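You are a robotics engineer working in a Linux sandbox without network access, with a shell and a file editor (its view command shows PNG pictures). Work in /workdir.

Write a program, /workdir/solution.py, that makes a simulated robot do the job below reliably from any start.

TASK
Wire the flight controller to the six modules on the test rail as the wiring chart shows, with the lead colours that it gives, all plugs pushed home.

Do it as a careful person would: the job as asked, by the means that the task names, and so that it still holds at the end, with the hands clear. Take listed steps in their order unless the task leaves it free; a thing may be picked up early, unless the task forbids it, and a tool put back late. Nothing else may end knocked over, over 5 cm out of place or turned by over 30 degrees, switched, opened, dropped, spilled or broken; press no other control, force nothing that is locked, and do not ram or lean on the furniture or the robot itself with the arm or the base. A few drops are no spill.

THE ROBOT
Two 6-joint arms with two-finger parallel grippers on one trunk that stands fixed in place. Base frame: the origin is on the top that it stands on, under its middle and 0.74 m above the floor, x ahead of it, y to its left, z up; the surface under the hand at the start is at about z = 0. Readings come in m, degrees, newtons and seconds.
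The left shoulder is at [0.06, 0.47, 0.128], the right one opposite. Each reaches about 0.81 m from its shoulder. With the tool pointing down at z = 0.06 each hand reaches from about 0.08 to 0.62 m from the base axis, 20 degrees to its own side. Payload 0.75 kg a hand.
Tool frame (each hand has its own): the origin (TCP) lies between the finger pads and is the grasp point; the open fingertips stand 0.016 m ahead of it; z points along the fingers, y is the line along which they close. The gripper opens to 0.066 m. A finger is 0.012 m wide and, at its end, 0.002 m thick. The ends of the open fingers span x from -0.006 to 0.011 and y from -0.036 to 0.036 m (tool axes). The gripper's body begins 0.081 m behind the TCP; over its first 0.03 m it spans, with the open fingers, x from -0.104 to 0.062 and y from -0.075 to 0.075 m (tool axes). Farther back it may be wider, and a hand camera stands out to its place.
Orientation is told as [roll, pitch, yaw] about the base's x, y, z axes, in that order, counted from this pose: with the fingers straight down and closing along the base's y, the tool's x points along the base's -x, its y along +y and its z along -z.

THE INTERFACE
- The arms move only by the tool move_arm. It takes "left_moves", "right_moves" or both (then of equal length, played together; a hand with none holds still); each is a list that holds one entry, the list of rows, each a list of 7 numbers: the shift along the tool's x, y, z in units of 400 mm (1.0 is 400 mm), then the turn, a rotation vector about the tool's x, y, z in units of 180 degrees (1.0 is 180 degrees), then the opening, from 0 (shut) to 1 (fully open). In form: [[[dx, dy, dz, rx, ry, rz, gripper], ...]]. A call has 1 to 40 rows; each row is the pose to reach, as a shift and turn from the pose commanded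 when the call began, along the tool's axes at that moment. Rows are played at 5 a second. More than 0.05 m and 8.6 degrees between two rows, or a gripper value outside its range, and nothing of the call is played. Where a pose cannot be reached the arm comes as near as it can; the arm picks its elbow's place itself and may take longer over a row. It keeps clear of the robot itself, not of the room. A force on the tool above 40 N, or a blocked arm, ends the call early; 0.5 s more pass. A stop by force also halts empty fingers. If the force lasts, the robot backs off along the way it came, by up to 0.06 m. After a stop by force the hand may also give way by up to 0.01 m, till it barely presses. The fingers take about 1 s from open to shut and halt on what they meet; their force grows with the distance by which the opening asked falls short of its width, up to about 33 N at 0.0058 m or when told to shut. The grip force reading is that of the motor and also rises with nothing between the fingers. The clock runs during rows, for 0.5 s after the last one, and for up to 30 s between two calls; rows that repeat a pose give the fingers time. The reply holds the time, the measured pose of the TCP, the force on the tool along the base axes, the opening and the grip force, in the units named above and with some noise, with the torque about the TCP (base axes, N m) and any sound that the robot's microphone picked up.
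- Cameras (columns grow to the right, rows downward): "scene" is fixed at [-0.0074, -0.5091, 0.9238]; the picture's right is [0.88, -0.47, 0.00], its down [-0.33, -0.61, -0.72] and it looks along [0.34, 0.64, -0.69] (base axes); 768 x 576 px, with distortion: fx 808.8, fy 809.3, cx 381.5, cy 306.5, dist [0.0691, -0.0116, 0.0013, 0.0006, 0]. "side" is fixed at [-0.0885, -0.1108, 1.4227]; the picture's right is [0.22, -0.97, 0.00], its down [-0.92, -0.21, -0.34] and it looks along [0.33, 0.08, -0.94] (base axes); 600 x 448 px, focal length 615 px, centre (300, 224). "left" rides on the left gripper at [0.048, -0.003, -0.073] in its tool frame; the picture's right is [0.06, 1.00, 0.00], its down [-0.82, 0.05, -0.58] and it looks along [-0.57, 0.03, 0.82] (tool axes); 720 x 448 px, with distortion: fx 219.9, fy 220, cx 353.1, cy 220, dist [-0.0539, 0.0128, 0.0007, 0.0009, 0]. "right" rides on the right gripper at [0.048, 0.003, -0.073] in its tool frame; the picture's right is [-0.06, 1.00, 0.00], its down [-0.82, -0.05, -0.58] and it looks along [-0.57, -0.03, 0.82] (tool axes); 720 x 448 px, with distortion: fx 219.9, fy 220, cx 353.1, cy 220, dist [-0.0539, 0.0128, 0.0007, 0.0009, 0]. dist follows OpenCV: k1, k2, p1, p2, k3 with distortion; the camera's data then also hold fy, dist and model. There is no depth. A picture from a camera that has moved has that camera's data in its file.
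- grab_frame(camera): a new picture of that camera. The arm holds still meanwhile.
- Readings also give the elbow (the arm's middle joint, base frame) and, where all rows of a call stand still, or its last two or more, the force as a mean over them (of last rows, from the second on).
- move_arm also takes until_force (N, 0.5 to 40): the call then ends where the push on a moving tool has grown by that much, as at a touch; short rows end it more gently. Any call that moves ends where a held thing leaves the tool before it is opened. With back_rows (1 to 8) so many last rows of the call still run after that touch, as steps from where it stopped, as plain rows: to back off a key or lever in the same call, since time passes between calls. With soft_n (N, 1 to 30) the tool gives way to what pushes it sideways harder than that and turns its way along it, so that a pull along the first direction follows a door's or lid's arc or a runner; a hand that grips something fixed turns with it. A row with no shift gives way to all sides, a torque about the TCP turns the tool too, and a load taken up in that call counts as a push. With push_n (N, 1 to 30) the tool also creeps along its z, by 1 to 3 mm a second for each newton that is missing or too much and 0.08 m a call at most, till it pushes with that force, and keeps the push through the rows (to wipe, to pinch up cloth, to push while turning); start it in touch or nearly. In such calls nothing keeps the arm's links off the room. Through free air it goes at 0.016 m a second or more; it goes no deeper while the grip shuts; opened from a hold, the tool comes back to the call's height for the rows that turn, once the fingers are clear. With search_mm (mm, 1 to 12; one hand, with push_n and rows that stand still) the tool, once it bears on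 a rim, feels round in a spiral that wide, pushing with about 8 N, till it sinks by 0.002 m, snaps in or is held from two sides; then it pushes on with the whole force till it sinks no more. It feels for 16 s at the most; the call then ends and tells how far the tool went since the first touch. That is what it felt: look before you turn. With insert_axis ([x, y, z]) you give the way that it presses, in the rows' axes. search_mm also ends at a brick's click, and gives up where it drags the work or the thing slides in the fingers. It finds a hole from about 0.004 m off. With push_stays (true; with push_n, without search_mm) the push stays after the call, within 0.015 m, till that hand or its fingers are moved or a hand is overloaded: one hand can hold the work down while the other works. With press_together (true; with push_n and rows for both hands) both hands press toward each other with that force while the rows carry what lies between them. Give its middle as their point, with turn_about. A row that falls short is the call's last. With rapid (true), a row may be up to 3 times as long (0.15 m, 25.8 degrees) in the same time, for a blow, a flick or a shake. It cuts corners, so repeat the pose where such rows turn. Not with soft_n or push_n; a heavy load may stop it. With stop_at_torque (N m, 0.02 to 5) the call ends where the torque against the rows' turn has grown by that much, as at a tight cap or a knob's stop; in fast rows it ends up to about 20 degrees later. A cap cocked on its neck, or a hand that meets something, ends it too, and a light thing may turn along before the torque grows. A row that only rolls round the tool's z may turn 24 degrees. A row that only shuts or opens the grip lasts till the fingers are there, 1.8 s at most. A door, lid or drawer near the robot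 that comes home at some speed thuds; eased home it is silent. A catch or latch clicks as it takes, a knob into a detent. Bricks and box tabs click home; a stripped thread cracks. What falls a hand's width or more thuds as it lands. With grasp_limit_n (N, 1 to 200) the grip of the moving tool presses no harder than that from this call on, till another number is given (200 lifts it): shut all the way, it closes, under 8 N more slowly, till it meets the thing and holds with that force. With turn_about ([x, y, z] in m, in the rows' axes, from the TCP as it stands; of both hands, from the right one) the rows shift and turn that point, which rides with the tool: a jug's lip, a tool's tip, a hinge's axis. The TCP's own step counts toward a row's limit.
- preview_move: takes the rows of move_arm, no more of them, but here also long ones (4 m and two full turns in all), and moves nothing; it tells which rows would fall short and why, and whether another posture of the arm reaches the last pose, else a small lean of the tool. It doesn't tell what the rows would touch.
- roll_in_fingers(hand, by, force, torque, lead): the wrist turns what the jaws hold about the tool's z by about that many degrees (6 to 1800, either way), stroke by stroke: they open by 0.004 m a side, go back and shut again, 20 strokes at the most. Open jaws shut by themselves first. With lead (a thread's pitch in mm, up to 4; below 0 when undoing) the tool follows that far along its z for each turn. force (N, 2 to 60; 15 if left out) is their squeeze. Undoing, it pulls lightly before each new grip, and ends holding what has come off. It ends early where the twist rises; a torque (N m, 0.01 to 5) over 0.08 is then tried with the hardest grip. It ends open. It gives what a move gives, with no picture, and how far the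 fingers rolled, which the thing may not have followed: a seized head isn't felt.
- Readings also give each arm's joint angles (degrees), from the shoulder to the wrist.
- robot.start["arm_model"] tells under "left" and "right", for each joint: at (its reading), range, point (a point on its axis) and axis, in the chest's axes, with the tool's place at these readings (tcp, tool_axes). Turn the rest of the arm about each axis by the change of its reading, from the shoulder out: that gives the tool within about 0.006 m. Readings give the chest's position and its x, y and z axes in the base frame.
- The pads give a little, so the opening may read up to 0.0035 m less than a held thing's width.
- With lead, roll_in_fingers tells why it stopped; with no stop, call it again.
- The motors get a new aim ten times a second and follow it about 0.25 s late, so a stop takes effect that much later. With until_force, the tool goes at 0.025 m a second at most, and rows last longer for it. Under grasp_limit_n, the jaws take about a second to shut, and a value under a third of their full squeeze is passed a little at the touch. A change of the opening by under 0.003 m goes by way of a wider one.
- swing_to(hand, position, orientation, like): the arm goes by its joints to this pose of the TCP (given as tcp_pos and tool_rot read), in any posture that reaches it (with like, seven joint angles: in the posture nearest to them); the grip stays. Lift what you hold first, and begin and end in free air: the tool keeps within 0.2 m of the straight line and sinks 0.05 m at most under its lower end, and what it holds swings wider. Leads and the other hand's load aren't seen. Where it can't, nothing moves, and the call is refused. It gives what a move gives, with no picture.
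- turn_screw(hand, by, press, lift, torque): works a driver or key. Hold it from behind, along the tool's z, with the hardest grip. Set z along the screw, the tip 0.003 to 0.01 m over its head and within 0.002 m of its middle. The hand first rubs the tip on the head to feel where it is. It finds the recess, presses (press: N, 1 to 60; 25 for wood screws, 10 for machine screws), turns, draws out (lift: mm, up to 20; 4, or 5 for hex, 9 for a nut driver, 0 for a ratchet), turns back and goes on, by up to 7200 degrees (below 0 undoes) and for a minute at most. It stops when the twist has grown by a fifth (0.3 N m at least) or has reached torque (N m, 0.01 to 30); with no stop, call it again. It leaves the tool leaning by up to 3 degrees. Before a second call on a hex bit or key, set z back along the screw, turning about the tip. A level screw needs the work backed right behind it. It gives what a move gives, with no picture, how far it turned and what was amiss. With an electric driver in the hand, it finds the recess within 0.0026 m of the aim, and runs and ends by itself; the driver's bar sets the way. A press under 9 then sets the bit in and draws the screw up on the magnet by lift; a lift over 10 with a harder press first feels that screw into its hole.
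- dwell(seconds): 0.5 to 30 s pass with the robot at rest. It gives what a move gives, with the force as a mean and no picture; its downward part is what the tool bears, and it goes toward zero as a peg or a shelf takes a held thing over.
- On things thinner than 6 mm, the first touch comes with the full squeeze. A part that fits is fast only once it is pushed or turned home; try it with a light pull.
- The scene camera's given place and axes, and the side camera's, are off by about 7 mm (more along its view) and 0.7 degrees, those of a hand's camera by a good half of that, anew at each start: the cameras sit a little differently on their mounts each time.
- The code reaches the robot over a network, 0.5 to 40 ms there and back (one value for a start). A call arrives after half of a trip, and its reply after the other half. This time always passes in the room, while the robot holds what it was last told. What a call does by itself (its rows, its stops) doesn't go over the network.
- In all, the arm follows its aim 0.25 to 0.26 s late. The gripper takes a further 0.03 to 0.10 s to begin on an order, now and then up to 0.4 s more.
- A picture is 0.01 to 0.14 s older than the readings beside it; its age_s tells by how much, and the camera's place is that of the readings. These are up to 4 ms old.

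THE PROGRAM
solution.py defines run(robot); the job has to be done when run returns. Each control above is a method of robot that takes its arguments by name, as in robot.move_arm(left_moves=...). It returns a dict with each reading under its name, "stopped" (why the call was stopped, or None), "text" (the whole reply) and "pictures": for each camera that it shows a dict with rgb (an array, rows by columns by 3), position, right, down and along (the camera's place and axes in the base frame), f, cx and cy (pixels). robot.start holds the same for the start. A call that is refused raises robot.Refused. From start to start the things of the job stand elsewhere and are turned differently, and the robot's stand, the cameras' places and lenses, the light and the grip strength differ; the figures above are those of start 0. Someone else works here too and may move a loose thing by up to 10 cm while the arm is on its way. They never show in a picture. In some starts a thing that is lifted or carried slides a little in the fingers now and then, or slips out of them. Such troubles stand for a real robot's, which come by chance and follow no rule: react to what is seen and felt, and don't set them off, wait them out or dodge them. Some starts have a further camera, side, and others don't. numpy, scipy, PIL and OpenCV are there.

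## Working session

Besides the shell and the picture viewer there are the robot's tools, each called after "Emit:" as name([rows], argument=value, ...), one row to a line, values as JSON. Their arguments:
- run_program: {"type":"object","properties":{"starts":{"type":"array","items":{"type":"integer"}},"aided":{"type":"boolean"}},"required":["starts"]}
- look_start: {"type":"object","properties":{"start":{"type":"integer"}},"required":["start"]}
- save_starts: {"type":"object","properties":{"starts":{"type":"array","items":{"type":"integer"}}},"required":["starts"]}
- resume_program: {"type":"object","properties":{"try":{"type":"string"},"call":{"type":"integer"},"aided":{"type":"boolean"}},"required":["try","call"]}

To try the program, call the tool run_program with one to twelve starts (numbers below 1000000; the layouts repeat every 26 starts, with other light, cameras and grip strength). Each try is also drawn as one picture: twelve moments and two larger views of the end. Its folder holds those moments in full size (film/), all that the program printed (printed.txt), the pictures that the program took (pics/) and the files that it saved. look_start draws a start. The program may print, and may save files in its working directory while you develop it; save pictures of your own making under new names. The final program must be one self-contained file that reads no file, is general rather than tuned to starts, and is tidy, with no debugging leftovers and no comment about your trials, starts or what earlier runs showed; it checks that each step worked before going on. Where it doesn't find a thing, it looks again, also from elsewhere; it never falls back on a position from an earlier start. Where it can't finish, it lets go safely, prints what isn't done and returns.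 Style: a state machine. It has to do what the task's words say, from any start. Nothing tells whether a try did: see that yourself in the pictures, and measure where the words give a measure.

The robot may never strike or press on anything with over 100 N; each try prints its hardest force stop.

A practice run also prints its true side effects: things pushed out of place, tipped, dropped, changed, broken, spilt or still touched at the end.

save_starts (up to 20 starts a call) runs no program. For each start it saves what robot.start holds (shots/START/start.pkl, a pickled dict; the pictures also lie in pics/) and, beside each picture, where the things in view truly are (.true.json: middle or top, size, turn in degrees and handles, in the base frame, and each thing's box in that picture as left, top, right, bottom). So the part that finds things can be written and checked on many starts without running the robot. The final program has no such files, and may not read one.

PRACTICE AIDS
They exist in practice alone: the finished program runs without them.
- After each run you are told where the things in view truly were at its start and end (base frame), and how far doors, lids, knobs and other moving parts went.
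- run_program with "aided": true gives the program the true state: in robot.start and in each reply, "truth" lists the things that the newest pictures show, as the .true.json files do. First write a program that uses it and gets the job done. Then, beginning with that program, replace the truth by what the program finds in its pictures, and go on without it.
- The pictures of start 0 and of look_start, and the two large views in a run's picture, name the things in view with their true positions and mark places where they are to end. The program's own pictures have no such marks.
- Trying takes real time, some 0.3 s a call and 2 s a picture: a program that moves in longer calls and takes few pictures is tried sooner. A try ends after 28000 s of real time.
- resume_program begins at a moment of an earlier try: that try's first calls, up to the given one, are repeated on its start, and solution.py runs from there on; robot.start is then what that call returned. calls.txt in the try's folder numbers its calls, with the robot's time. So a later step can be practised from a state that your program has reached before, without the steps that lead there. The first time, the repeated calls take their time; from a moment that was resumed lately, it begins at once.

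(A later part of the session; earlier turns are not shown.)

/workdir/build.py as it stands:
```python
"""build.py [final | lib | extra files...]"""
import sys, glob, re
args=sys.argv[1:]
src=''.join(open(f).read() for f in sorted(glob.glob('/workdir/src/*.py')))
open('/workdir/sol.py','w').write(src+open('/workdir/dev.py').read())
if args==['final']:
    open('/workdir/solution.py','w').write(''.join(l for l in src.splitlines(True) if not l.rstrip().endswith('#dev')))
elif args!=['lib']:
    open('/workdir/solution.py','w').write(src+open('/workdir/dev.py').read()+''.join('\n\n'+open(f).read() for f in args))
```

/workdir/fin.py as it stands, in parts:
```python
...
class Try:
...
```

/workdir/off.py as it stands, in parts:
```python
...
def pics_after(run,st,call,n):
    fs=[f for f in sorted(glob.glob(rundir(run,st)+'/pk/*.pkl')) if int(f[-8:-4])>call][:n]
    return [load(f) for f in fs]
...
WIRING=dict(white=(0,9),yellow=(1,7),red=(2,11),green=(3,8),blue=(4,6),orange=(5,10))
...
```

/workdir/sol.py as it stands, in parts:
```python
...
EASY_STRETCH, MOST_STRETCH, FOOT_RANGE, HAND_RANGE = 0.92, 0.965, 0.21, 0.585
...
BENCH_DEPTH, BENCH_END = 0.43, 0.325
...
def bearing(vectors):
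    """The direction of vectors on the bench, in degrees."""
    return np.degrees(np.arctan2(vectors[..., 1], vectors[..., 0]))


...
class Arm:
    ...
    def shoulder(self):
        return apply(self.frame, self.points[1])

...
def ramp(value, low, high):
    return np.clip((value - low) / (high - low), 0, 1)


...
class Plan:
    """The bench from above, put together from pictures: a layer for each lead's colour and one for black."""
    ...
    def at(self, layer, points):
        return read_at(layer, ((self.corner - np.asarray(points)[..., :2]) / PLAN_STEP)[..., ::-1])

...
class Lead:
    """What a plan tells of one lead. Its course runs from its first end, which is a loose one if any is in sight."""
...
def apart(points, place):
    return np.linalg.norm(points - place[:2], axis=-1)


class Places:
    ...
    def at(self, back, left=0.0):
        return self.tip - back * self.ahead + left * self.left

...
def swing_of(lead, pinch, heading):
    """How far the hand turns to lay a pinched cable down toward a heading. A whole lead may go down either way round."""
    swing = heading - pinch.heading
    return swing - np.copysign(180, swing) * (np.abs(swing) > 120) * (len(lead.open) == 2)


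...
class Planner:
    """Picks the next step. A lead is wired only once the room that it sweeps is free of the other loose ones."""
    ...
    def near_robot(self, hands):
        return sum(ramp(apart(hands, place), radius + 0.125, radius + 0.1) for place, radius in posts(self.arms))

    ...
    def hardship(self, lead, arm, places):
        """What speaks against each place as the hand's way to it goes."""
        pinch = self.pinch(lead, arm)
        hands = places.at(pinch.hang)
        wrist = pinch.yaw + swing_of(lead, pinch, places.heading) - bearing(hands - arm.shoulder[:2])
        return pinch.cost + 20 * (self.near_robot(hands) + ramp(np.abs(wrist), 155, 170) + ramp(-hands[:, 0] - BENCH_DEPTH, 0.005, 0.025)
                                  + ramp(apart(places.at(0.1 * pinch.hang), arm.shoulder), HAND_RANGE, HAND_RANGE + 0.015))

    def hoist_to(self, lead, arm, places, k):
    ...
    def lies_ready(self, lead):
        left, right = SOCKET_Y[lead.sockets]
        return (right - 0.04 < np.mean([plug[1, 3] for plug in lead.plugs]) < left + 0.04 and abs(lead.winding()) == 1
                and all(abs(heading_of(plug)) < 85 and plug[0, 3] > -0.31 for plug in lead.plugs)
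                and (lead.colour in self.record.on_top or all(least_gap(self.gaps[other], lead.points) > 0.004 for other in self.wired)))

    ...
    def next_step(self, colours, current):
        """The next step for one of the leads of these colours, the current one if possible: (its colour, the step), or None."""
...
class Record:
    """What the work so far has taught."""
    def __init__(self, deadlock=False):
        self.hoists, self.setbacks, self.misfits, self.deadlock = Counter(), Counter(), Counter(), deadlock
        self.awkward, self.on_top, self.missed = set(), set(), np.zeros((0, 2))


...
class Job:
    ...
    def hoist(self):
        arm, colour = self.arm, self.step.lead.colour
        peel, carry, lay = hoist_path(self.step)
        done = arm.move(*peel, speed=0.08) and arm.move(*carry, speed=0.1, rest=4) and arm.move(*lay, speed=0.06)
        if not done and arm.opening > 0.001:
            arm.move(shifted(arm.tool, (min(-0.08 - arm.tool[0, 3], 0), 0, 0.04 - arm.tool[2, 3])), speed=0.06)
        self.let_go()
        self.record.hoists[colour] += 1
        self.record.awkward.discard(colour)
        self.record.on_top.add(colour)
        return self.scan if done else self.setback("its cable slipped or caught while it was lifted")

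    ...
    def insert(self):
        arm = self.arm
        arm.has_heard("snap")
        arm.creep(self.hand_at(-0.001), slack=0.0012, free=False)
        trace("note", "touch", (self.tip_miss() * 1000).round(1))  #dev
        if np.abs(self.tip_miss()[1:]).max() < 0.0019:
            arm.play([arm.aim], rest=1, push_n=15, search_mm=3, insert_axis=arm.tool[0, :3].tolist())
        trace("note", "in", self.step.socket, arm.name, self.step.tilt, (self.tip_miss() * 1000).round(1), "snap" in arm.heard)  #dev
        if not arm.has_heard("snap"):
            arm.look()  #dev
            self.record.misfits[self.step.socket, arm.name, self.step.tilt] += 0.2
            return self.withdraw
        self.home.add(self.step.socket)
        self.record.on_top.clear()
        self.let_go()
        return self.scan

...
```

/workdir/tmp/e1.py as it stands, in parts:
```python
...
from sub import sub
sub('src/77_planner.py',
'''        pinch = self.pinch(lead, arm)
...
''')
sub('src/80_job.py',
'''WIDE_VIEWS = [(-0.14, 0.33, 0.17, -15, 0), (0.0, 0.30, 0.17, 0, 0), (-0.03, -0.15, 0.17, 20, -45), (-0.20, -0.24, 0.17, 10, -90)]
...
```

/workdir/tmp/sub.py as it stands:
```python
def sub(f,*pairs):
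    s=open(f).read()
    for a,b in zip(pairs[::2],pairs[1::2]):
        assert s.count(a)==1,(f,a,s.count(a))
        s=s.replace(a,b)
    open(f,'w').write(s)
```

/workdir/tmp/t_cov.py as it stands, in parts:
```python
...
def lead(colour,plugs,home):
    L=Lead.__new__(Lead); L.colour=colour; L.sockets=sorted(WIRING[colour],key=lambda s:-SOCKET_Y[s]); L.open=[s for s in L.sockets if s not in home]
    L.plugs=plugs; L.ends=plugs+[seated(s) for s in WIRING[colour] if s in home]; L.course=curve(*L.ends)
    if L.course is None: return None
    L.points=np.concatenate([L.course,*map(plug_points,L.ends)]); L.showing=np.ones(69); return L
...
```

View /workdir/tmp/a.png

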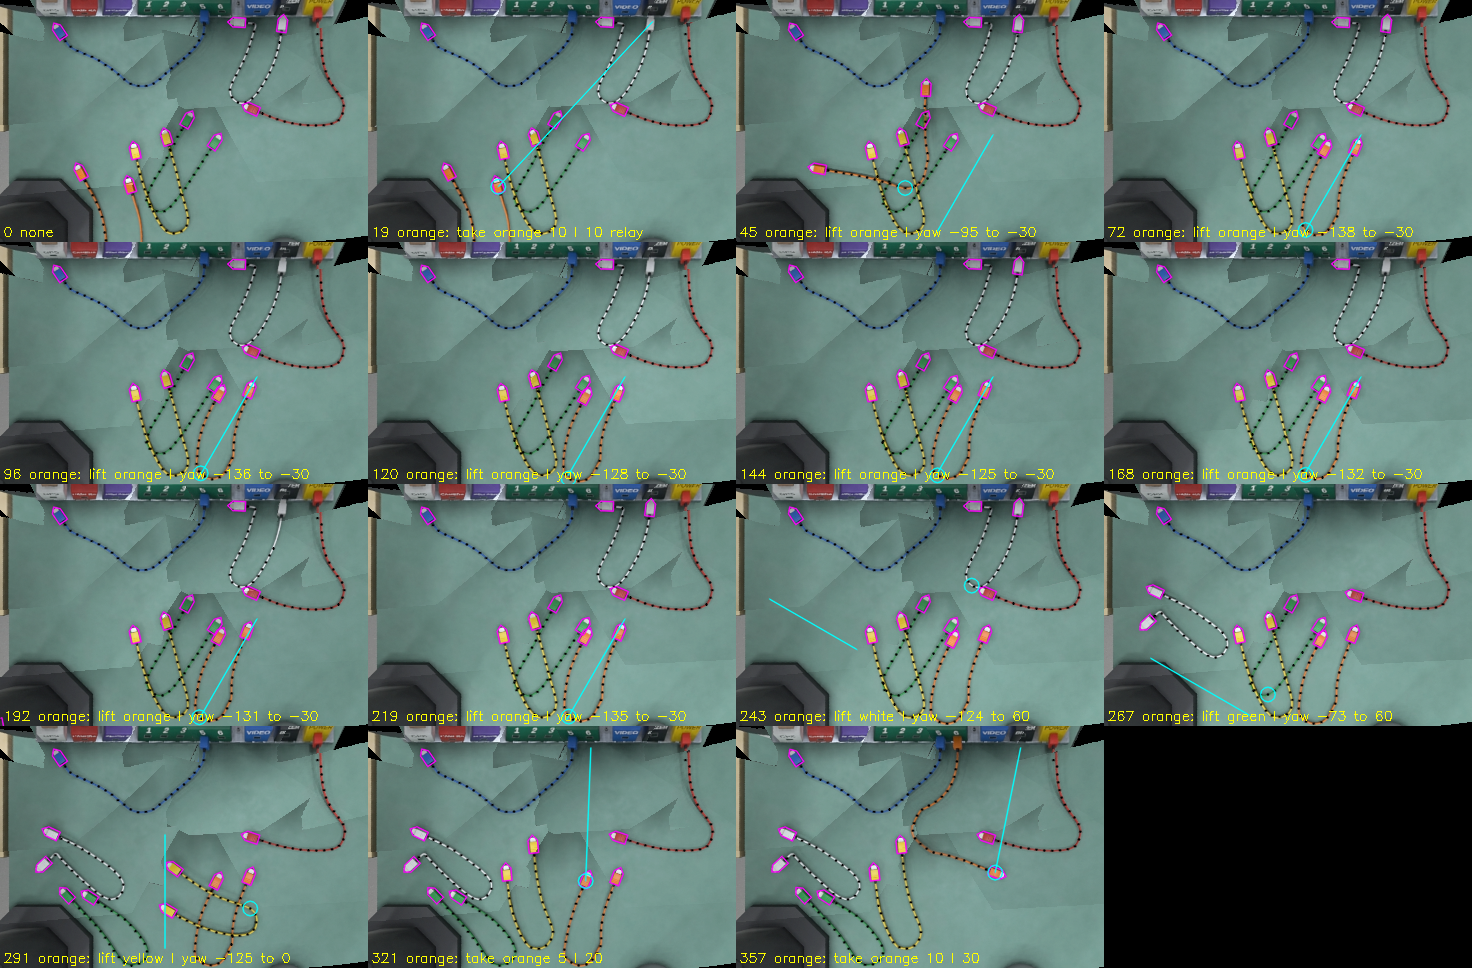

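```bash
cd /workdir && grep -h "END" runs/028_*/log.txt runs/030_*/log.txt runs/031_*/log.txt; grep "^# plugs orange\|^# step\|== scan" runs/034_start215/log.txt | cut -c1-170 | sed -n 8,50p
```

```text
# END 18 {'orange': 1, 'green': 1, 'red': 2, 'yellow': 1} {}
# END 32 {'blue': 1, 'red': 3, 'white': 1, 'yellow': 4, 'orange': 3, 'green': 1} {'orange': 2, 'red': 2, 'yellow': 1}
# END 22 {'blue': 1, 'red': 1, 'yellow': 3, 'orange': 1, 'green': 2} {'orange': 1}
# END 22 {'white': 1, 'orange': 1, 'yellow': 1, 'blue': 2, 'red': 3, 'green': 1} {}
# END 28 {'red': 2, 'green': 2, 'orange': 3, 'white': 4, 'yellow': 2} {'red': 1, 'orange': 1}
# END 25 {'red': 3, 'white': 2, 'orange': 3, 'blue': 1, 'green': 2, 'yellow': 1} {}
# END 24 {'red': 1, 'green': 2, 'orange': 2, 'yellow': 4} {'yellow': 2}
# END 25 {'yellow': 3, 'blue': 1, 'white': 2, 'red': 1, 'orange': 2, 'green': 2} {'orange': 1}
# END 22 {'blue': 1, 'red': 1, 'orange': 1, 'green': 2, 'yellow': 1} {'white': 2}
# END 20 {'orange': 1, 'green': 1, 'blue': 1, 'yellow': 1, 'red': 1, 'white': 2} {'red': 1}
# END 21 {'yellow': 1, 'blue': 1, 'orange': 2, 'red': 2, 'green': 2} {}
# END 24 {'green': 2, 'orange': 3, 'red': 2, 'yellow': 2, 'white': 1} {'white': 1}
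# END 25 {'blue': 3, 'white': 1, 'yellow': 2, 'orange': 1, 'green': 1} {'blue': 2}
# END 20 {'orange': 2, 'yellow': 1, 'white': 1, 'red': 1, 'green': 1} {'red': 1}
# END 21 {'blue': 2, 'red': 2, 'orange': 1, 'green': 1, 'yellow': 1} {'blue': 1}
# END 19 {'white': 1, 'orange': 1, 'red': 1, 'blue': 1, 'green': 1, 'yellow': 1} {}
# END 23 {'blue': 2, 'white': 1, 'yellow': 2, 'orange': 2, 'green': 2} {}
# END 24 {'blue': 1, 'red': 1, 'white': 2, 'yellow': 3, 'orange': 1, 'green': 2} {'white': 1}
# END 22 {'orange': 2, 'red': 2, 'green': 3, 'white': 1, 'yellow': 1} {}
# END 22 {'blue': 2, 'red': 2, 'white': 1, 'orange': 1, 'yellow': 2, 'green': 1} {}
# END 21 {'green': 1, 'orange': 3, 'red': 2, 'white': 1, 'yellow': 1} {}
# END 22 {'red': 1, 'green': 2, 'blue': 1, 'orange': 3, 'yellow': 1} {'orange': 1}
# END 22 {'blue': 1, 'red': 1, 'orange': 1, 'green': 2, 'yellow': 1} {'orange': 2}
# END 23 {'orange': 1, 'white': 2, 'red': 2, 'blue': 1, 'green': 2, 'yellow': 1} {}
# step orange: take orange 10 l 10 relay [[-324, 103], [-10, -190]]
== scan call 45 t 119 mem [311, 241]
# plugs orange [-289.9  192.3    5.1] [ 0.1 -0.7 79.8] 0.92; [-139.8  -10.2    5.1] [-0.2  2.4 -2.6] 0.90;
# step orange: lift orange l yaw -95 to -30 [[-326, 30], [-409, -31], [-225, -137]]
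== scan call 72 t 220 mem [311, 241]
# plugs orange [-254.4  -68.1    5. ] [ -0.3  -0.7 -29. ] 0.94; [-251.2 -126.7    4.3] [ -0.6   1.  -22.8] 0.90;
# step orange: lift orange l yaw -138 to -30 [[-406, -32], [-413, -29], [-225, -137]]
== scan call 96 t 312 mem [311, 241]
# plugs orange [-259.7  -64.5    5.1] [ -0.4  -0.  -29.1] 0.94; [-252.5 -122.8    4.9] [ -1.1   0.6 -21.3] 0.91;
# step orange: lift orange l yaw -136 to -30 [[-409, -30], [-417, -26], [-225, -137]]
== scan call 120 t 407 mem [311, 241]
# plugs orange [-264.9  -61.     5. ] [ -0.4  -0.3 -28.5] 0.94; [-258.7 -123.     4.6] [ -0.9   0.3 -22.7] 0.92;
# step orange: lift orange l yaw -128 to -30 [[-418, -30], [-413, -29], [-225, -137]]
== scan call 144 t 505 mem [311, 241]
# plugs orange [-252.2 -121.8    4.7] [ -0.3   1.2 -21.6] 0.90; [-260.5  -65.4    5.3] [ -0.4  -0.1 -28.3] 0.94;
# step orange: lift orange l yaw -125 to -30 [[-412, -32], [-413, -29], [-225, -137]]
== scan call 168 t 597 mem [311, 210]
# plugs orange [-252.4 -123.7    4.9] [  0.3   1.  -21.8] 0.90; [-260.2  -66.4    5.1] [ -0.3  -0.4 -27. ] 0.94;
# step orange: lift orange l yaw -132 to -30 [[-411, -32], [-413, -29], [-225, -137]]
== scan call 192 t 690 mem [311, 210]
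# plugs orange [-261.1  -64.     4.9] [ -0.6   0.1 -28.1] 0.94; [-251.2 -117.5    4.7] [  1.    0.5 -20.7] 0.91;
# step orange: lift orange l yaw -131 to -30 [[-412, -28], [-413, -29], [-225, -137]]
== scan call 219 t 796 mem [311, 210]
# plugs orange [-261.6  -61.5    5. ] [ -0.8  -0.3 -28.2] 0.93; [-253.  -126.     4.8] [ -0.7   0.8 -22.3] 0.91;
# step orange: lift orange l yaw -135 to -30 [[-411, -31], [-417, -26], [-225, -137]]
== scan call 243 t 886 mem [311, 244]
# plugs orange [-257.5 -121.8    4.9] [ -0.4   0.8 -21.9] 0.90; [-266.6  -59.8    5. ] [ -0.8   0.1 -27. ] 0.94;
# step orange: lift white l yaw -124 to 60 [[-162, -97], [-283, 121], [-187, 288]]
== scan call 267 t 986 mem [311, 212]
# plugs orange [-257.5 -121.6    4.8] [ -0.3   0.9 -22. ] 0.91; [-266.5  -59.7    5.2] [ -0.6   1.2 -27.1] 0.94;
# step orange: lift green l yaw -73 to 60 [[-369, 39], [-409, 75], [-300, 263]]
== scan call 291 t 1073 mem [311, 253]
# plugs orange [-257.4 -121.7    4.9] [ -0.8   0.8 -21.9] 0.91; [-266.2  -59.8    5.1] [ -0.7  -0.  -26.8] 0.93;
# step orange: lift yellow l yaw -125 to 0 [[-316, -125], [-392, 38], [-175, 38]]
== scan call 321 t 1171 mem [311, 253]
# plugs orange [-258.3 -121.2    4.9] [ -1.    0.6 -21.4] 0.91; [-263.7  -62.7    4.9] [ -1.3  -0.3 -23. ] 0.93;
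# step orange: take orange 5 l 20  [[-264, -63], [-10, -73]]
== scan call 357 t 1277 mem [311, 253]
# plugs orange [-247.6 -141.5    4.9] [  -0.1   -0.1 -110. ] 0.95;
# step orange: take orange 10 l 30  [[-248, -142], [-10, -190]]
== scan call 407 t 1402 mem [311, 232]
```

```bash
cd /workdir && cat > tmp/e2.py <<'EOF'
import sys; sys.path.insert(0,'/workdir/tmp')
from sub import sub
sub('src/77_planner.py',
'''        """What speaks against each place as the hand's way to it goes."""
        pinch = self.pinch(lead, arm)
        hands = places.at(pinch.hang)
        wrist = pinch.yaw + swing_of(lead, pinch, places.heading) - bearing(hands - arm.shoulder[:2])
        return pinch.cost + 20 * (self.near_robot(hands) + ramp(np.abs(wrist), 155, 170) + ramp(-hands[:, 0] - BENCH_DEPTH, 0.005, 0.025)
                                  + ramp(apart(places.at(0.1 * pinch.hang), arm.shoulder), HAND_RANGE, HAND_RANGE + 0.015))
''',
'''        """What speaks against each place: the hand's way to it, and that the lead was laid there in vain."""
        pinch = self.pinch(lead, arm)
        hands = places.at(pinch.hang)
        wrist = pinch.yaw + swing_of(lead, pinch, places.heading) - bearing(hands - arm.shoulder[:2])
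        barred = (self.near_robot(hands) + ramp(np.abs(wrist), 155, 170) + ramp(-hands[:, 0] - BENCH_DEPTH, 0.005, 0.025)
                  + ramp(apart(places.at(0.1 * pinch.hang), arm.shoulder), HAND_RANGE, HAND_RANGE + 0.015))
        in_vain = sum(ramp(apart(hands, place), 0.05, 0.02) for place in self.record.laid.get(lead.colour, []))
        return pinch.cost + 20 * barred + 2 * in_vain
''',
'''(lead.colour in self.record.on_top or all(''','''(lead.colour in self.record.laid or all(''',
'''        self.awkward, self.on_top, self.missed = set(), set(), np.zeros((0, 2))
''',
'''        self.awkward, self.missed = set(), np.zeros((0, 2))
        self.laid = {}                              # by colour, where leads were laid down since a plug last went in
''')
sub('src/80_job.py',
'''        self.record.on_top.add(colour)
''','''        self.record.laid.setdefault(colour, []).append(self.step.place)
''',
'''        self.record.on_top.clear()
''','''        self.record.laid.clear()
''')
EOF
python3 tmp/e2.py && python3 build.py lib && grep -n "on_top" src/*.py; cat > tmp/t_v2.py <<'EOF'
from fin import *
import sol
T=Try(32,215); arms=(T.arms['left'],T.arms['right'])
pics=pics_after(34,215,72,5); plan=Plan(pics,0)
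tr=sol.trace; sol.trace=lambda *a:None
leads=[Lead(plan,c,s,{4,11}) for c,s in WIRING.items()]
sol.trace=tr
R=Record(); R.laid={'orange':[np.array([-0.409,-0.031])]}
for k in range(5):
    R.hoists['orange']+=1
    c,s=Planner(arms,leads,R).next_step(['orange'],'orange'); print(c,type(s).__name__,s.lead.colour,s.place.round(3),s.heading)
    if s.lead.colour!='orange': break
    R.laid['orange'].append(s.place)
EOF
./py tmp/t_v2.py; (timeout 200 ./py tmp/t_cov.py one 240 0 2>&1 | tail -5); (timeout 200 ./py tmp/t_cov.py both 180 0.05 2>&1 | tail -5)
```

```text
options orange 15.0 Hoist yellow;
orange Hoist yellow [-0.329  0.092] 30
[[-175.0, 175.0], [-104.0, 70.0], [2.0, 178.0], [-175.0, 175.0], [-105.0, 126.0], [-175.0, 175.0]]
Counter({'Take': 160, 'Hoist': 44, 'Take-relay': 36}) 32
[[-175.0, 175.0], [-104.0, 70.0], [2.0, 178.0], [-175.0, 175.0], [-105.0, 126.0], [-175.0, 175.0]]
Counter({'Hoist': 174, 'Take': 6}) 44
```

```bash
cd /workdir && python3 build.py final && python3 -m py_compile solution.py && grep -n "trace(\|#dev\|open(\|pickle" solution.py; wc -l solution.py; md5sum solution.py; cp solution.py tmp/final_035.py
```

```text
1874 solution.py
d919a90a39fc42f3b5b489144f921c29  solution.py
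```

Emit:
run_program(starts=[216,217,218,219,220,221,222,241], aided=false)

```text
start 216: the program ran to its end; ended at 1020 s after 789 calls; force stops 0; side effects: none; picture: runs/035_start216/film.png
truly, at the start (base frame, m): blue signal lead middle [0.331, 0.249, 0.002]; blue signal plug middle [0.434, 0.263, 0.005], turned -95.0 degrees; blue signal plug middle [0.43, 0.219, 0.005], turned -95.0 degrees; yellow signal lead middle [0.26, 0.008, 0.002]; yellow signal plug middle [0.363, 0.013, 0.005], turned -100.0 degrees; yellow signal plug middle [0.356, -0.03, 0.005], turned -100.0 degrees; green signal lead middle [0.322, 0.46, 0.002]; green signal plug middle [0.425, 0.45, 0.005], turned -108.0 degrees; green signal plug middle [0.411, 0.409, 0.005], turned -108.0 degrees; white signal lead middle [0.338, 0.038, 0.002]; white signal plug middle [0.424, 0.052, 0.005], turned -66.0 degrees; white signal plug middle [0.442, 0.012, 0.005], turned -66.0 degrees; orange signal lead middle [0.217, 0.267, 0.003]; orange signal plug middle [0.319, 0.285, 0.005], turned -92.0 degrees; orange signal plug middle [0.317, 0.241, 0.005], turned -92.0 degrees; red signal lead middle [0.262, 0.135, 0.002]
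truly, at the end (base frame, m): blue signal lead middle [0.4, 0.292, 0.015]; blue signal plug middle [0.462, 0.437, 0.022], turned -90.0 degrees; blue signal plug middle [0.462, 0.148, 0.022], turned -90.0 degrees; yellow signal lead middle [0.367, 0.31, 0.009]; yellow signal plug middle [0.462, 0.382, 0.022], turned -90.0 degrees; yellow signal plug middle [0.462, 0.235, 0.022], turned -90.0 degrees; green signal lead middle [0.367, 0.254, 0.011]; green signal plug middle [0.462, 0.327, 0.022], turned -90.0 degrees; green signal plug middle [0.462, 0.177, 0.022], turned -90.0 degrees; white signal lead middle [0.381, 0.172, 0.009]; white signal plug middle [0.462, 0.264, 0.022], turned -90.0 degrees; white signal plug middle [0.462, 0.057, 0.022], turned -90.0 degrees; orange signal lead middle [0.365, 0.059, 0.009]; orange signal plug middle [0.462, 0.119, 0.022], turned -90.0 degrees; orange signal plug middle [0.462, 0.002, 0.022], turned -90.0 degrees; red signal lead middle [0.388, 0.077, 0.012]
white lead: its plug didn't go in
All six leads are wired.

start 217: the program ran to its end; ended at 1067 s after 790 calls; force stops 0; side effects: none; picture: runs/035_start217/film.png
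truly, at the start (base frame, m): blue signal lead middle [0.333, 0.233, 0.002]; blue signal plug middle [0.432, 0.266, 0.005], turned -84.0 degrees; blue signal plug middle [0.436, 0.222, 0.005], turned -84.0 degrees; yellow signal lead middle [0.355, -0.085, 0.002]; yellow signal plug middle [0.431, -0.014, 0.005], turned -59.0 degrees; yellow signal plug middle [0.454, -0.052, 0.005], turned -59.0 degrees; green signal lead middle [0.263, 0.368, 0.002]; green signal plug middle [0.343, 0.434, 0.005], turned -63.0 degrees; green signal plug middle [0.363, 0.395, 0.005], turned -63.0 degrees; white signal lead middle [0.343, 0.082, 0.002]; white signal plug middle [0.446, 0.081, 0.005], turned -103.0 degrees; white signal plug middle [0.436, 0.039, 0.005], turned -103.0 degrees; orange signal lead middle [0.334, 0.416, 0.006]; orange signal plug middle [0.433, 0.399, 0.005], turned -109.0 degrees; orange signal plug middle [0.419, 0.357, 0.005], turned -109.0 degrees; red signal lead middle [0.297, 0.144, 0.002]
truly, at the end (base frame, m): blue signal lead middle [0.401, 0.292, 0.011]; blue signal plug middle [0.462, 0.437, 0.022], turned -90.0 degrees; blue signal plug middle [0.462, 0.148, 0.022], turned -90.0 degrees; yellow signal lead middle [0.367, 0.306, 0.01]; yellow signal plug middle [0.462, 0.382, 0.022], turned -90.0 degrees; yellow signal plug middle [0.462, 0.235, 0.022], turned -90.0 degrees; green signal lead middle [0.367, 0.253, 0.01]; green signal plug middle [0.462, 0.327, 0.022], turned -90.0 degrees; green signal plug middle [0.462, 0.177, 0.022], turned -90.0 degrees; white signal lead middle [0.378, 0.161, 0.008]; white signal plug middle [0.462, 0.264, 0.022], turned -90.0 degrees; white signal plug middle [0.462, 0.057, 0.022], turned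 -90.0 degrees; orange signal lead middle [0.364, 0.062, 0.013]; orange signal plug middle [0.462, 0.119, 0.022], turned -90.0 degrees; orange signal plug middle [0.462, 0.002, 0.021], turned -90.0 degrees; red signal lead middle [0.389, 0.076, 0.009]
All six leads are wired.

start 218: the program ran to its end; ended at 1193 s after 902 calls; force stops 0; side effects: none; picture: runs/035_start218/film.png
truly, at the start (base frame, m): blue signal lead middle [0.344, 0.248, 0.002]; blue signal plug middle [0.448, 0.247, 0.005], turned -103.0 degrees; blue signal plug middle [0.438, 0.204, 0.005], turned -103.0 degrees; yellow signal lead middle [0.284, 0.0, 0.002]; yellow signal plug middle [0.382, -0.033, 0.005], turned -121.0 degrees; yellow signal plug middle [0.36, -0.07, 0.005], turned -121.0 degrees; green signal lead middle [0.336, 0.455, 0.002]; green signal plug middle [0.438, 0.474, 0.005], turned -92.0 degrees; green signal plug middle [0.436, 0.43, 0.005], turned -92.0 degrees; white signal lead middle [0.222, 0.151, 0.002]; white signal plug middle [0.325, 0.146, 0.005], turned -105.0 degrees; white signal plug middle [0.314, 0.104, 0.005], turned -105.0 degrees; orange signal lead middle [0.301, 0.328, 0.002]; orange signal plug middle [0.405, 0.328, 0.005], turned -102.0 degrees; orange signal plug middle [0.396, 0.285, 0.005], turned -102.0 degrees; red signal lead middle [0.345, 0.094, 0.004]
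truly, at the end (base frame, m): blue signal lead middle [0.4, 0.292, 0.015]; blue signal plug middle [0.462, 0.437, 0.022], turned -90.0 degrees; blue signal plug middle [0.462, 0.148, 0.022], turned -90.0 degrees; yellow signal lead middle [0.367, 0.306, 0.011]; yellow signal plug middle [0.462, 0.382, 0.022], turned -90.0 degrees; yellow signal plug middle [0.462, 0.235, 0.022], turned -90.0 degrees; green signal lead middle [0.367, 0.251, 0.009]; green signal plug middle [0.462, 0.327, 0.022], turned -90.0 degrees; green signal plug middle [0.462, 0.177, 0.022], turned -90.0 degrees; white signal lead middle [0.375, 0.161, 0.01]; white signal plug middle [0.462, 0.264, 0.022], turned -90.0 degrees; white signal plug middle [0.462, 0.057, 0.022], turned -91.0 degrees; orange signal lead middle [0.364, 0.063, 0.01]; orange signal plug middle [0.462, 0.119, 0.022], turned -90.0 degrees; orange signal plug middle [0.462, 0.002, 0.021], turned -90.0 degrees; red signal lead middle [0.388, 0.079, 0.009]
All six leads are wired.

start 219: the program ran to its end; ended at 1117 s after 819 calls; force stops 0; side effects: none; picture: runs/035_start219/film.png
truly, at the start (base frame, m): blue signal lead middle [0.335, 0.292, 0.002]; blue signal plug middle [0.435, 0.264, 0.005], turned -118.0 degrees; blue signal plug middle [0.414, 0.226, 0.005], turned -118.0 degrees; yellow signal lead middle [0.206, 0.011, 0.003]; yellow signal plug middle [0.309, 0.006, 0.005], turned -105.0 degrees; yellow signal plug middle [0.298, -0.037, 0.005], turned -105.0 degrees; green signal lead middle [0.254, 0.447, 0.002]; green signal plug middle [0.357, 0.436, 0.005], turned -108.0 degrees; green signal plug middle [0.343, 0.395, 0.005], turned -108.0 degrees; white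 signal lead middle [0.248, 0.046, 0.003]; white signal plug middle [0.342, 0.09, 0.005], turned -77.0 degrees; white signal plug middle [0.352, 0.047, 0.005], turned -78.0 degrees; orange signal lead middle [0.336, 0.359, 0.003]; orange signal plug middle [0.439, 0.383, 0.005], turned -94.0 degrees; orange signal plug middle [0.436, 0.339, 0.005], turned -94.0 degrees; red signal lead middle [0.255, 0.221, 0.002]
truly, at the end (base frame, m): blue signal lead middle [0.4, 0.292, 0.015]; blue signal plug middle [0.462, 0.437, 0.022], turned -90.0 degrees; blue signal plug middle [0.462, 0.148, 0.022], turned -90.0 degrees; yellow signal lead middle [0.367, 0.305, 0.01]; yellow signal plug middle [0.462, 0.382, 0.021], turned -90.0 degrees; yellow signal plug middle [0.462, 0.235, 0.021], turned -90.0 degrees; green signal lead middle [0.367, 0.255, 0.009]; green signal plug middle [0.462, 0.327, 0.022], turned -90.0 degrees; green signal plug middle [0.462, 0.177, 0.022], turned -90.0 degrees; white signal lead middle [0.375, 0.16, 0.007]; white signal plug middle [0.462, 0.264, 0.021], turned -90.0 degrees; white signal plug middle [0.462, 0.057, 0.021], turned -90.0 degrees; orange signal lead middle [0.364, 0.06, 0.01]; orange signal plug middle [0.462, 0.119, 0.022], turned -90.0 degrees; orange signal plug middle [0.462, 0.002, 0.022], turned -90.0 degrees; red signal lead middle [0.389, 0.076, 0.009]
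All six leads are wired.

start 220: the program ran to its end; ended at 1064 s after 827 calls; force stops 0; side effects: none; picture: runs/035_start220/film.png
truly, at the start (base frame, m): blue signal lead middle [0.3, 0.207, 0.002]; blue signal plug middle [0.393, 0.253, 0.005], turned -76.0 degrees; blue signal plug middle [0.404, 0.21, 0.005], turned -76.0 degrees; yellow signal lead middle [0.169, 0.052, 0.003]; yellow signal plug middle [0.26, 0.101, 0.005], turned -74.0 degrees; yellow signal plug middle [0.272, 0.059, 0.005], turned -74.0 degrees; green signal lead middle [0.211, 0.345, 0.002]; green signal plug middle [0.312, 0.367, 0.005], turned -90.0 degrees; green signal plug middle [0.312, 0.323, 0.005], turned -90.0 degrees; white signal lead middle [0.251, 0.043, 0.002]; white signal plug middle [0.348, 0.079, 0.005], turned -82.0 degrees; white signal plug middle [0.354, 0.035, 0.005], turned -82.0 degrees; orange signal lead middle [0.284, 0.345, 0.006]; orange signal plug middle [0.386, 0.337, 0.005], turned -106.0 degrees; orange signal plug middle [0.374, 0.294, 0.005], turned -106.0 degrees; red signal lead middle [0.224, 0.148, 0.002]
truly, at the end (base frame, m): blue signal lead middle [0.351, 0.292, 0.01]; blue signal plug middle [0.412, 0.437, 0.022], turned -90.0 degrees; blue signal plug middle [0.412, 0.148, 0.022], turned -90.0 degrees; yellow signal lead middle [0.316, 0.31, 0.012]; yellow signal plug middle [0.412, 0.382, 0.022], turned -90.0 degrees; yellow signal plug middle [0.412, 0.235, 0.022], turned -90.0 degrees; green signal lead middle [0.317, 0.246, 0.01]; green signal plug middle [0.412, 0.327, 0.022], turned -90.0 degrees; green signal plug middle [0.412, 0.177, 0.022], turned -90.0 degrees; white signal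 lead middle [0.326, 0.161, 0.011]; white signal plug middle [0.412, 0.264, 0.022], turned -90.0 degrees; white signal plug middle [0.412, 0.057, 0.022], turned -90.0 degrees; orange signal lead middle [0.314, 0.063, 0.012]; orange signal plug middle [0.412, 0.119, 0.022], turned -90.0 degrees; orange signal plug middle [0.412, 0.002, 0.022], turned -90.0 degrees; red signal lead middle [0.338, 0.077, 0.011]
white lead: the fingers didn't get down beside its plug
yellow lead: the fingers didn't get down beside its plug
All six leads are wired.

start 221: the program ran to its end; ended at 1081 s after 824 calls; force stops 0; side effects: none; picture: runs/035_start221/film.png
truly, at the start (base frame, m): blue signal lead middle [0.287, 0.259, 0.002]; blue signal plug middle [0.391, 0.252, 0.005], turned -106.0 degrees; blue signal plug middle [0.378, 0.21, 0.005], turned -106.0 degrees; yellow signal lead middle [0.345, -0.089, 0.002]; yellow signal plug middle [0.446, -0.067, 0.005], turned -90.0 degrees; yellow signal plug middle [0.447, -0.111, 0.005], turned -90.0 degrees; green signal lead middle [0.286, 0.399, 0.003]; green signal plug middle [0.382, 0.438, 0.005], turned -79.0 degrees; green signal plug middle [0.389, 0.396, 0.005], turned -83.0 degrees; white signal lead middle [0.295, 0.063, 0.002]; white signal plug middle [0.397, 0.08, 0.005], turned -93.0 degrees; white signal plug middle [0.395, 0.036, 0.005], turned -93.0 degrees; orange signal lead middle [0.267, 0.347, 0.003]; orange signal plug middle [0.369, 0.34, 0.005], turned -104.0 degrees; orange signal plug middle [0.36, 0.298, 0.005], turned -106.0 degrees; red signal lead middle [0.312, 0.17, 0.002]
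truly, at the end (base frame, m): blue signal lead middle [0.401, 0.292, 0.011]; blue signal plug middle [0.462, 0.437, 0.022], turned -90.0 degrees; blue signal plug middle [0.462, 0.148, 0.022], turned -90.0 degrees; yellow signal lead middle [0.367, 0.305, 0.01]; yellow signal plug middle [0.462, 0.382, 0.022], turned -90.0 degrees; yellow signal plug middle [0.462, 0.235, 0.022], turned -90.0 degrees; green signal lead middle [0.368, 0.253, 0.012]; green signal plug middle [0.462, 0.327, 0.022], turned -90.0 degrees; green signal plug middle [0.462, 0.177, 0.023], turned -90.0 degrees; white signal lead middle [0.376, 0.16, 0.008]; white signal plug middle [0.462, 0.264, 0.022], turned -90.0 degrees; white signal plug middle [0.462, 0.057, 0.021], turned -91.0 degrees; orange signal lead middle [0.365, 0.056, 0.009]; orange signal plug middle [0.462, 0.119, 0.022], turned -90.0 degrees; orange signal plug middle [0.462, 0.002, 0.022], turned -90.0 degrees; red signal lead middle [0.389, 0.078, 0.013]
orange lead: its plug didn't go in
All six leads are wired.

start 222: the program ran to its end; ended at 1028 s after 788 calls; force stops 0; side effects: none; picture: runs/035_start222/film.png
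truly, at the start (base frame, m): blue signal lead middle [0.316, 0.228, 0.002]; blue signal plug middle [0.415, 0.259, 0.005], turned -85.0 degrees; blue signal plug middle [0.419, 0.215, 0.005], turned -85.0 degrees; yellow signal lead middle [0.25, -0.086, 0.002]; yellow signal plug middle [0.334, -0.027, 0.005], turned -67.0 degrees; yellow signal plug middle [0.352, -0.067, 0.005], turned -67.0 degrees; green signal lead middle [0.324, 0.457, 0.002]; green signal plug middle [0.427, 0.453, 0.005], turned -104.0 degrees; green signal plug middle [0.416, 0.411, 0.005], turned -104.0 degrees; white signal lead middle [0.332, 0.035, 0.004]; white signal plug middle [0.436, 0.018, 0.005], turned -110.0 degrees; white signal plug middle [0.417, -0.021, 0.005], turned -109.0 degrees; orange signal lead middle [0.309, 0.332, 0.002]; orange signal plug middle [0.406, 0.371, 0.005], turned -80.0 degrees; orange signal plug middle [0.413, 0.327, 0.005], turned -80.0 degrees; red signal lead middle [0.349, 0.071, 0.002]
truly, at the end (base frame, m): blue signal lead middle [0.399, 0.291, 0.019]; blue signal plug middle [0.462, 0.437, 0.022], turned -90.0 degrees; blue signal plug middle [0.462, 0.148, 0.022], turned -90.0 degrees; yellow signal lead middle [0.368, 0.304, 0.01]; yellow signal plug middle [0.462, 0.382, 0.023], turned -90.0 degrees; yellow signal plug middle [0.462, 0.235, 0.022], turned -90.0 degrees; green signal lead middle [0.367, 0.252, 0.009]; green signal plug middle [0.462, 0.327, 0.022], turned -90.0 degrees; green signal plug middle [0.462, 0.177, 0.022], turned -90.0 degrees; white signal lead middle [0.375, 0.16, 0.011]; white signal plug middle [0.462, 0.264, 0.022], turned -89.0 degrees; white signal plug middle [0.462, 0.057, 0.022], turned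 -90.0 degrees; orange signal lead middle [0.364, 0.062, 0.009]; orange signal plug middle [0.462, 0.119, 0.022], turned -90.0 degrees; orange signal plug middle [0.462, 0.002, 0.021], turned -90.0 degrees; red signal lead middle [0.389, 0.078, 0.011]
All six leads are wired.

start 241: the program ran to its end; ended at 1108 s after 808 calls; force stops 0; side effects: none; picture: runs/035_start241/film.png
truly, at the start (base frame, m): blue signal lead middle [0.315, 0.255, 0.002]; blue signal plug middle [0.418, 0.267, 0.005], turned -96.0 degrees; blue signal plug middle [0.413, 0.223, 0.005], turned -96.0 degrees; yellow signal lead middle [0.331, -0.032, 0.004]; yellow signal plug middle [0.433, -0.05, 0.005], turned -113.0 degrees; yellow signal plug middle [0.416, -0.092, 0.005], turned -111.0 degrees; green signal lead middle [0.311, 0.426, 0.002]; green signal plug middle [0.405, 0.471, 0.005], turned -76.0 degrees; green signal plug middle [0.415, 0.428, 0.005], turned -76.0 degrees; white signal lead middle [0.343, -0.013, 0.004]; white signal plug middle [0.429, 0.049, 0.005], turned -67.0 degrees; white signal plug middle [0.443, 0.006, 0.005], turned -65.0 degrees; orange signal lead middle [0.244, 0.345, 0.002]; orange signal plug middle [0.346, 0.327, 0.005], turned -111.0 degrees; orange signal plug middle [0.333, 0.297, 0.005], turned -105.0 degrees; red signal lead middle [0.333, 0.13, 0.002]
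truly, at the end (base frame, m): blue signal lead middle [0.401, 0.292, 0.011]; blue signal plug middle [0.462, 0.437, 0.022], turned -90.0 degrees; blue signal plug middle [0.462, 0.148, 0.022], turned -91.0 degrees; yellow signal lead middle [0.367, 0.307, 0.01]; yellow signal plug middle [0.462, 0.382, 0.022], turned -90.0 degrees; yellow signal plug middle [0.462, 0.235, 0.022], turned -90.0 degrees; green signal lead middle [0.367, 0.252, 0.012]; green signal plug middle [0.462, 0.327, 0.022], turned -90.0 degrees; green signal plug middle [0.462, 0.177, 0.022], turned -90.0 degrees; white signal lead middle [0.375, 0.164, 0.009]; white signal plug middle [0.462, 0.264, 0.022], turned -90.0 degrees; white signal plug middle [0.462, 0.057, 0.021], turned -91.0 degrees; orange signal lead middle [0.365, 0.058, 0.01]; orange signal plug middle [0.462, 0.119, 0.022], turned -90.0 degrees; orange signal plug middle [0.462, 0.002, 0.022], turned -90.0 degrees; red signal lead middle [0.387, 0.076, 0.015]
All six leads are wired.
```

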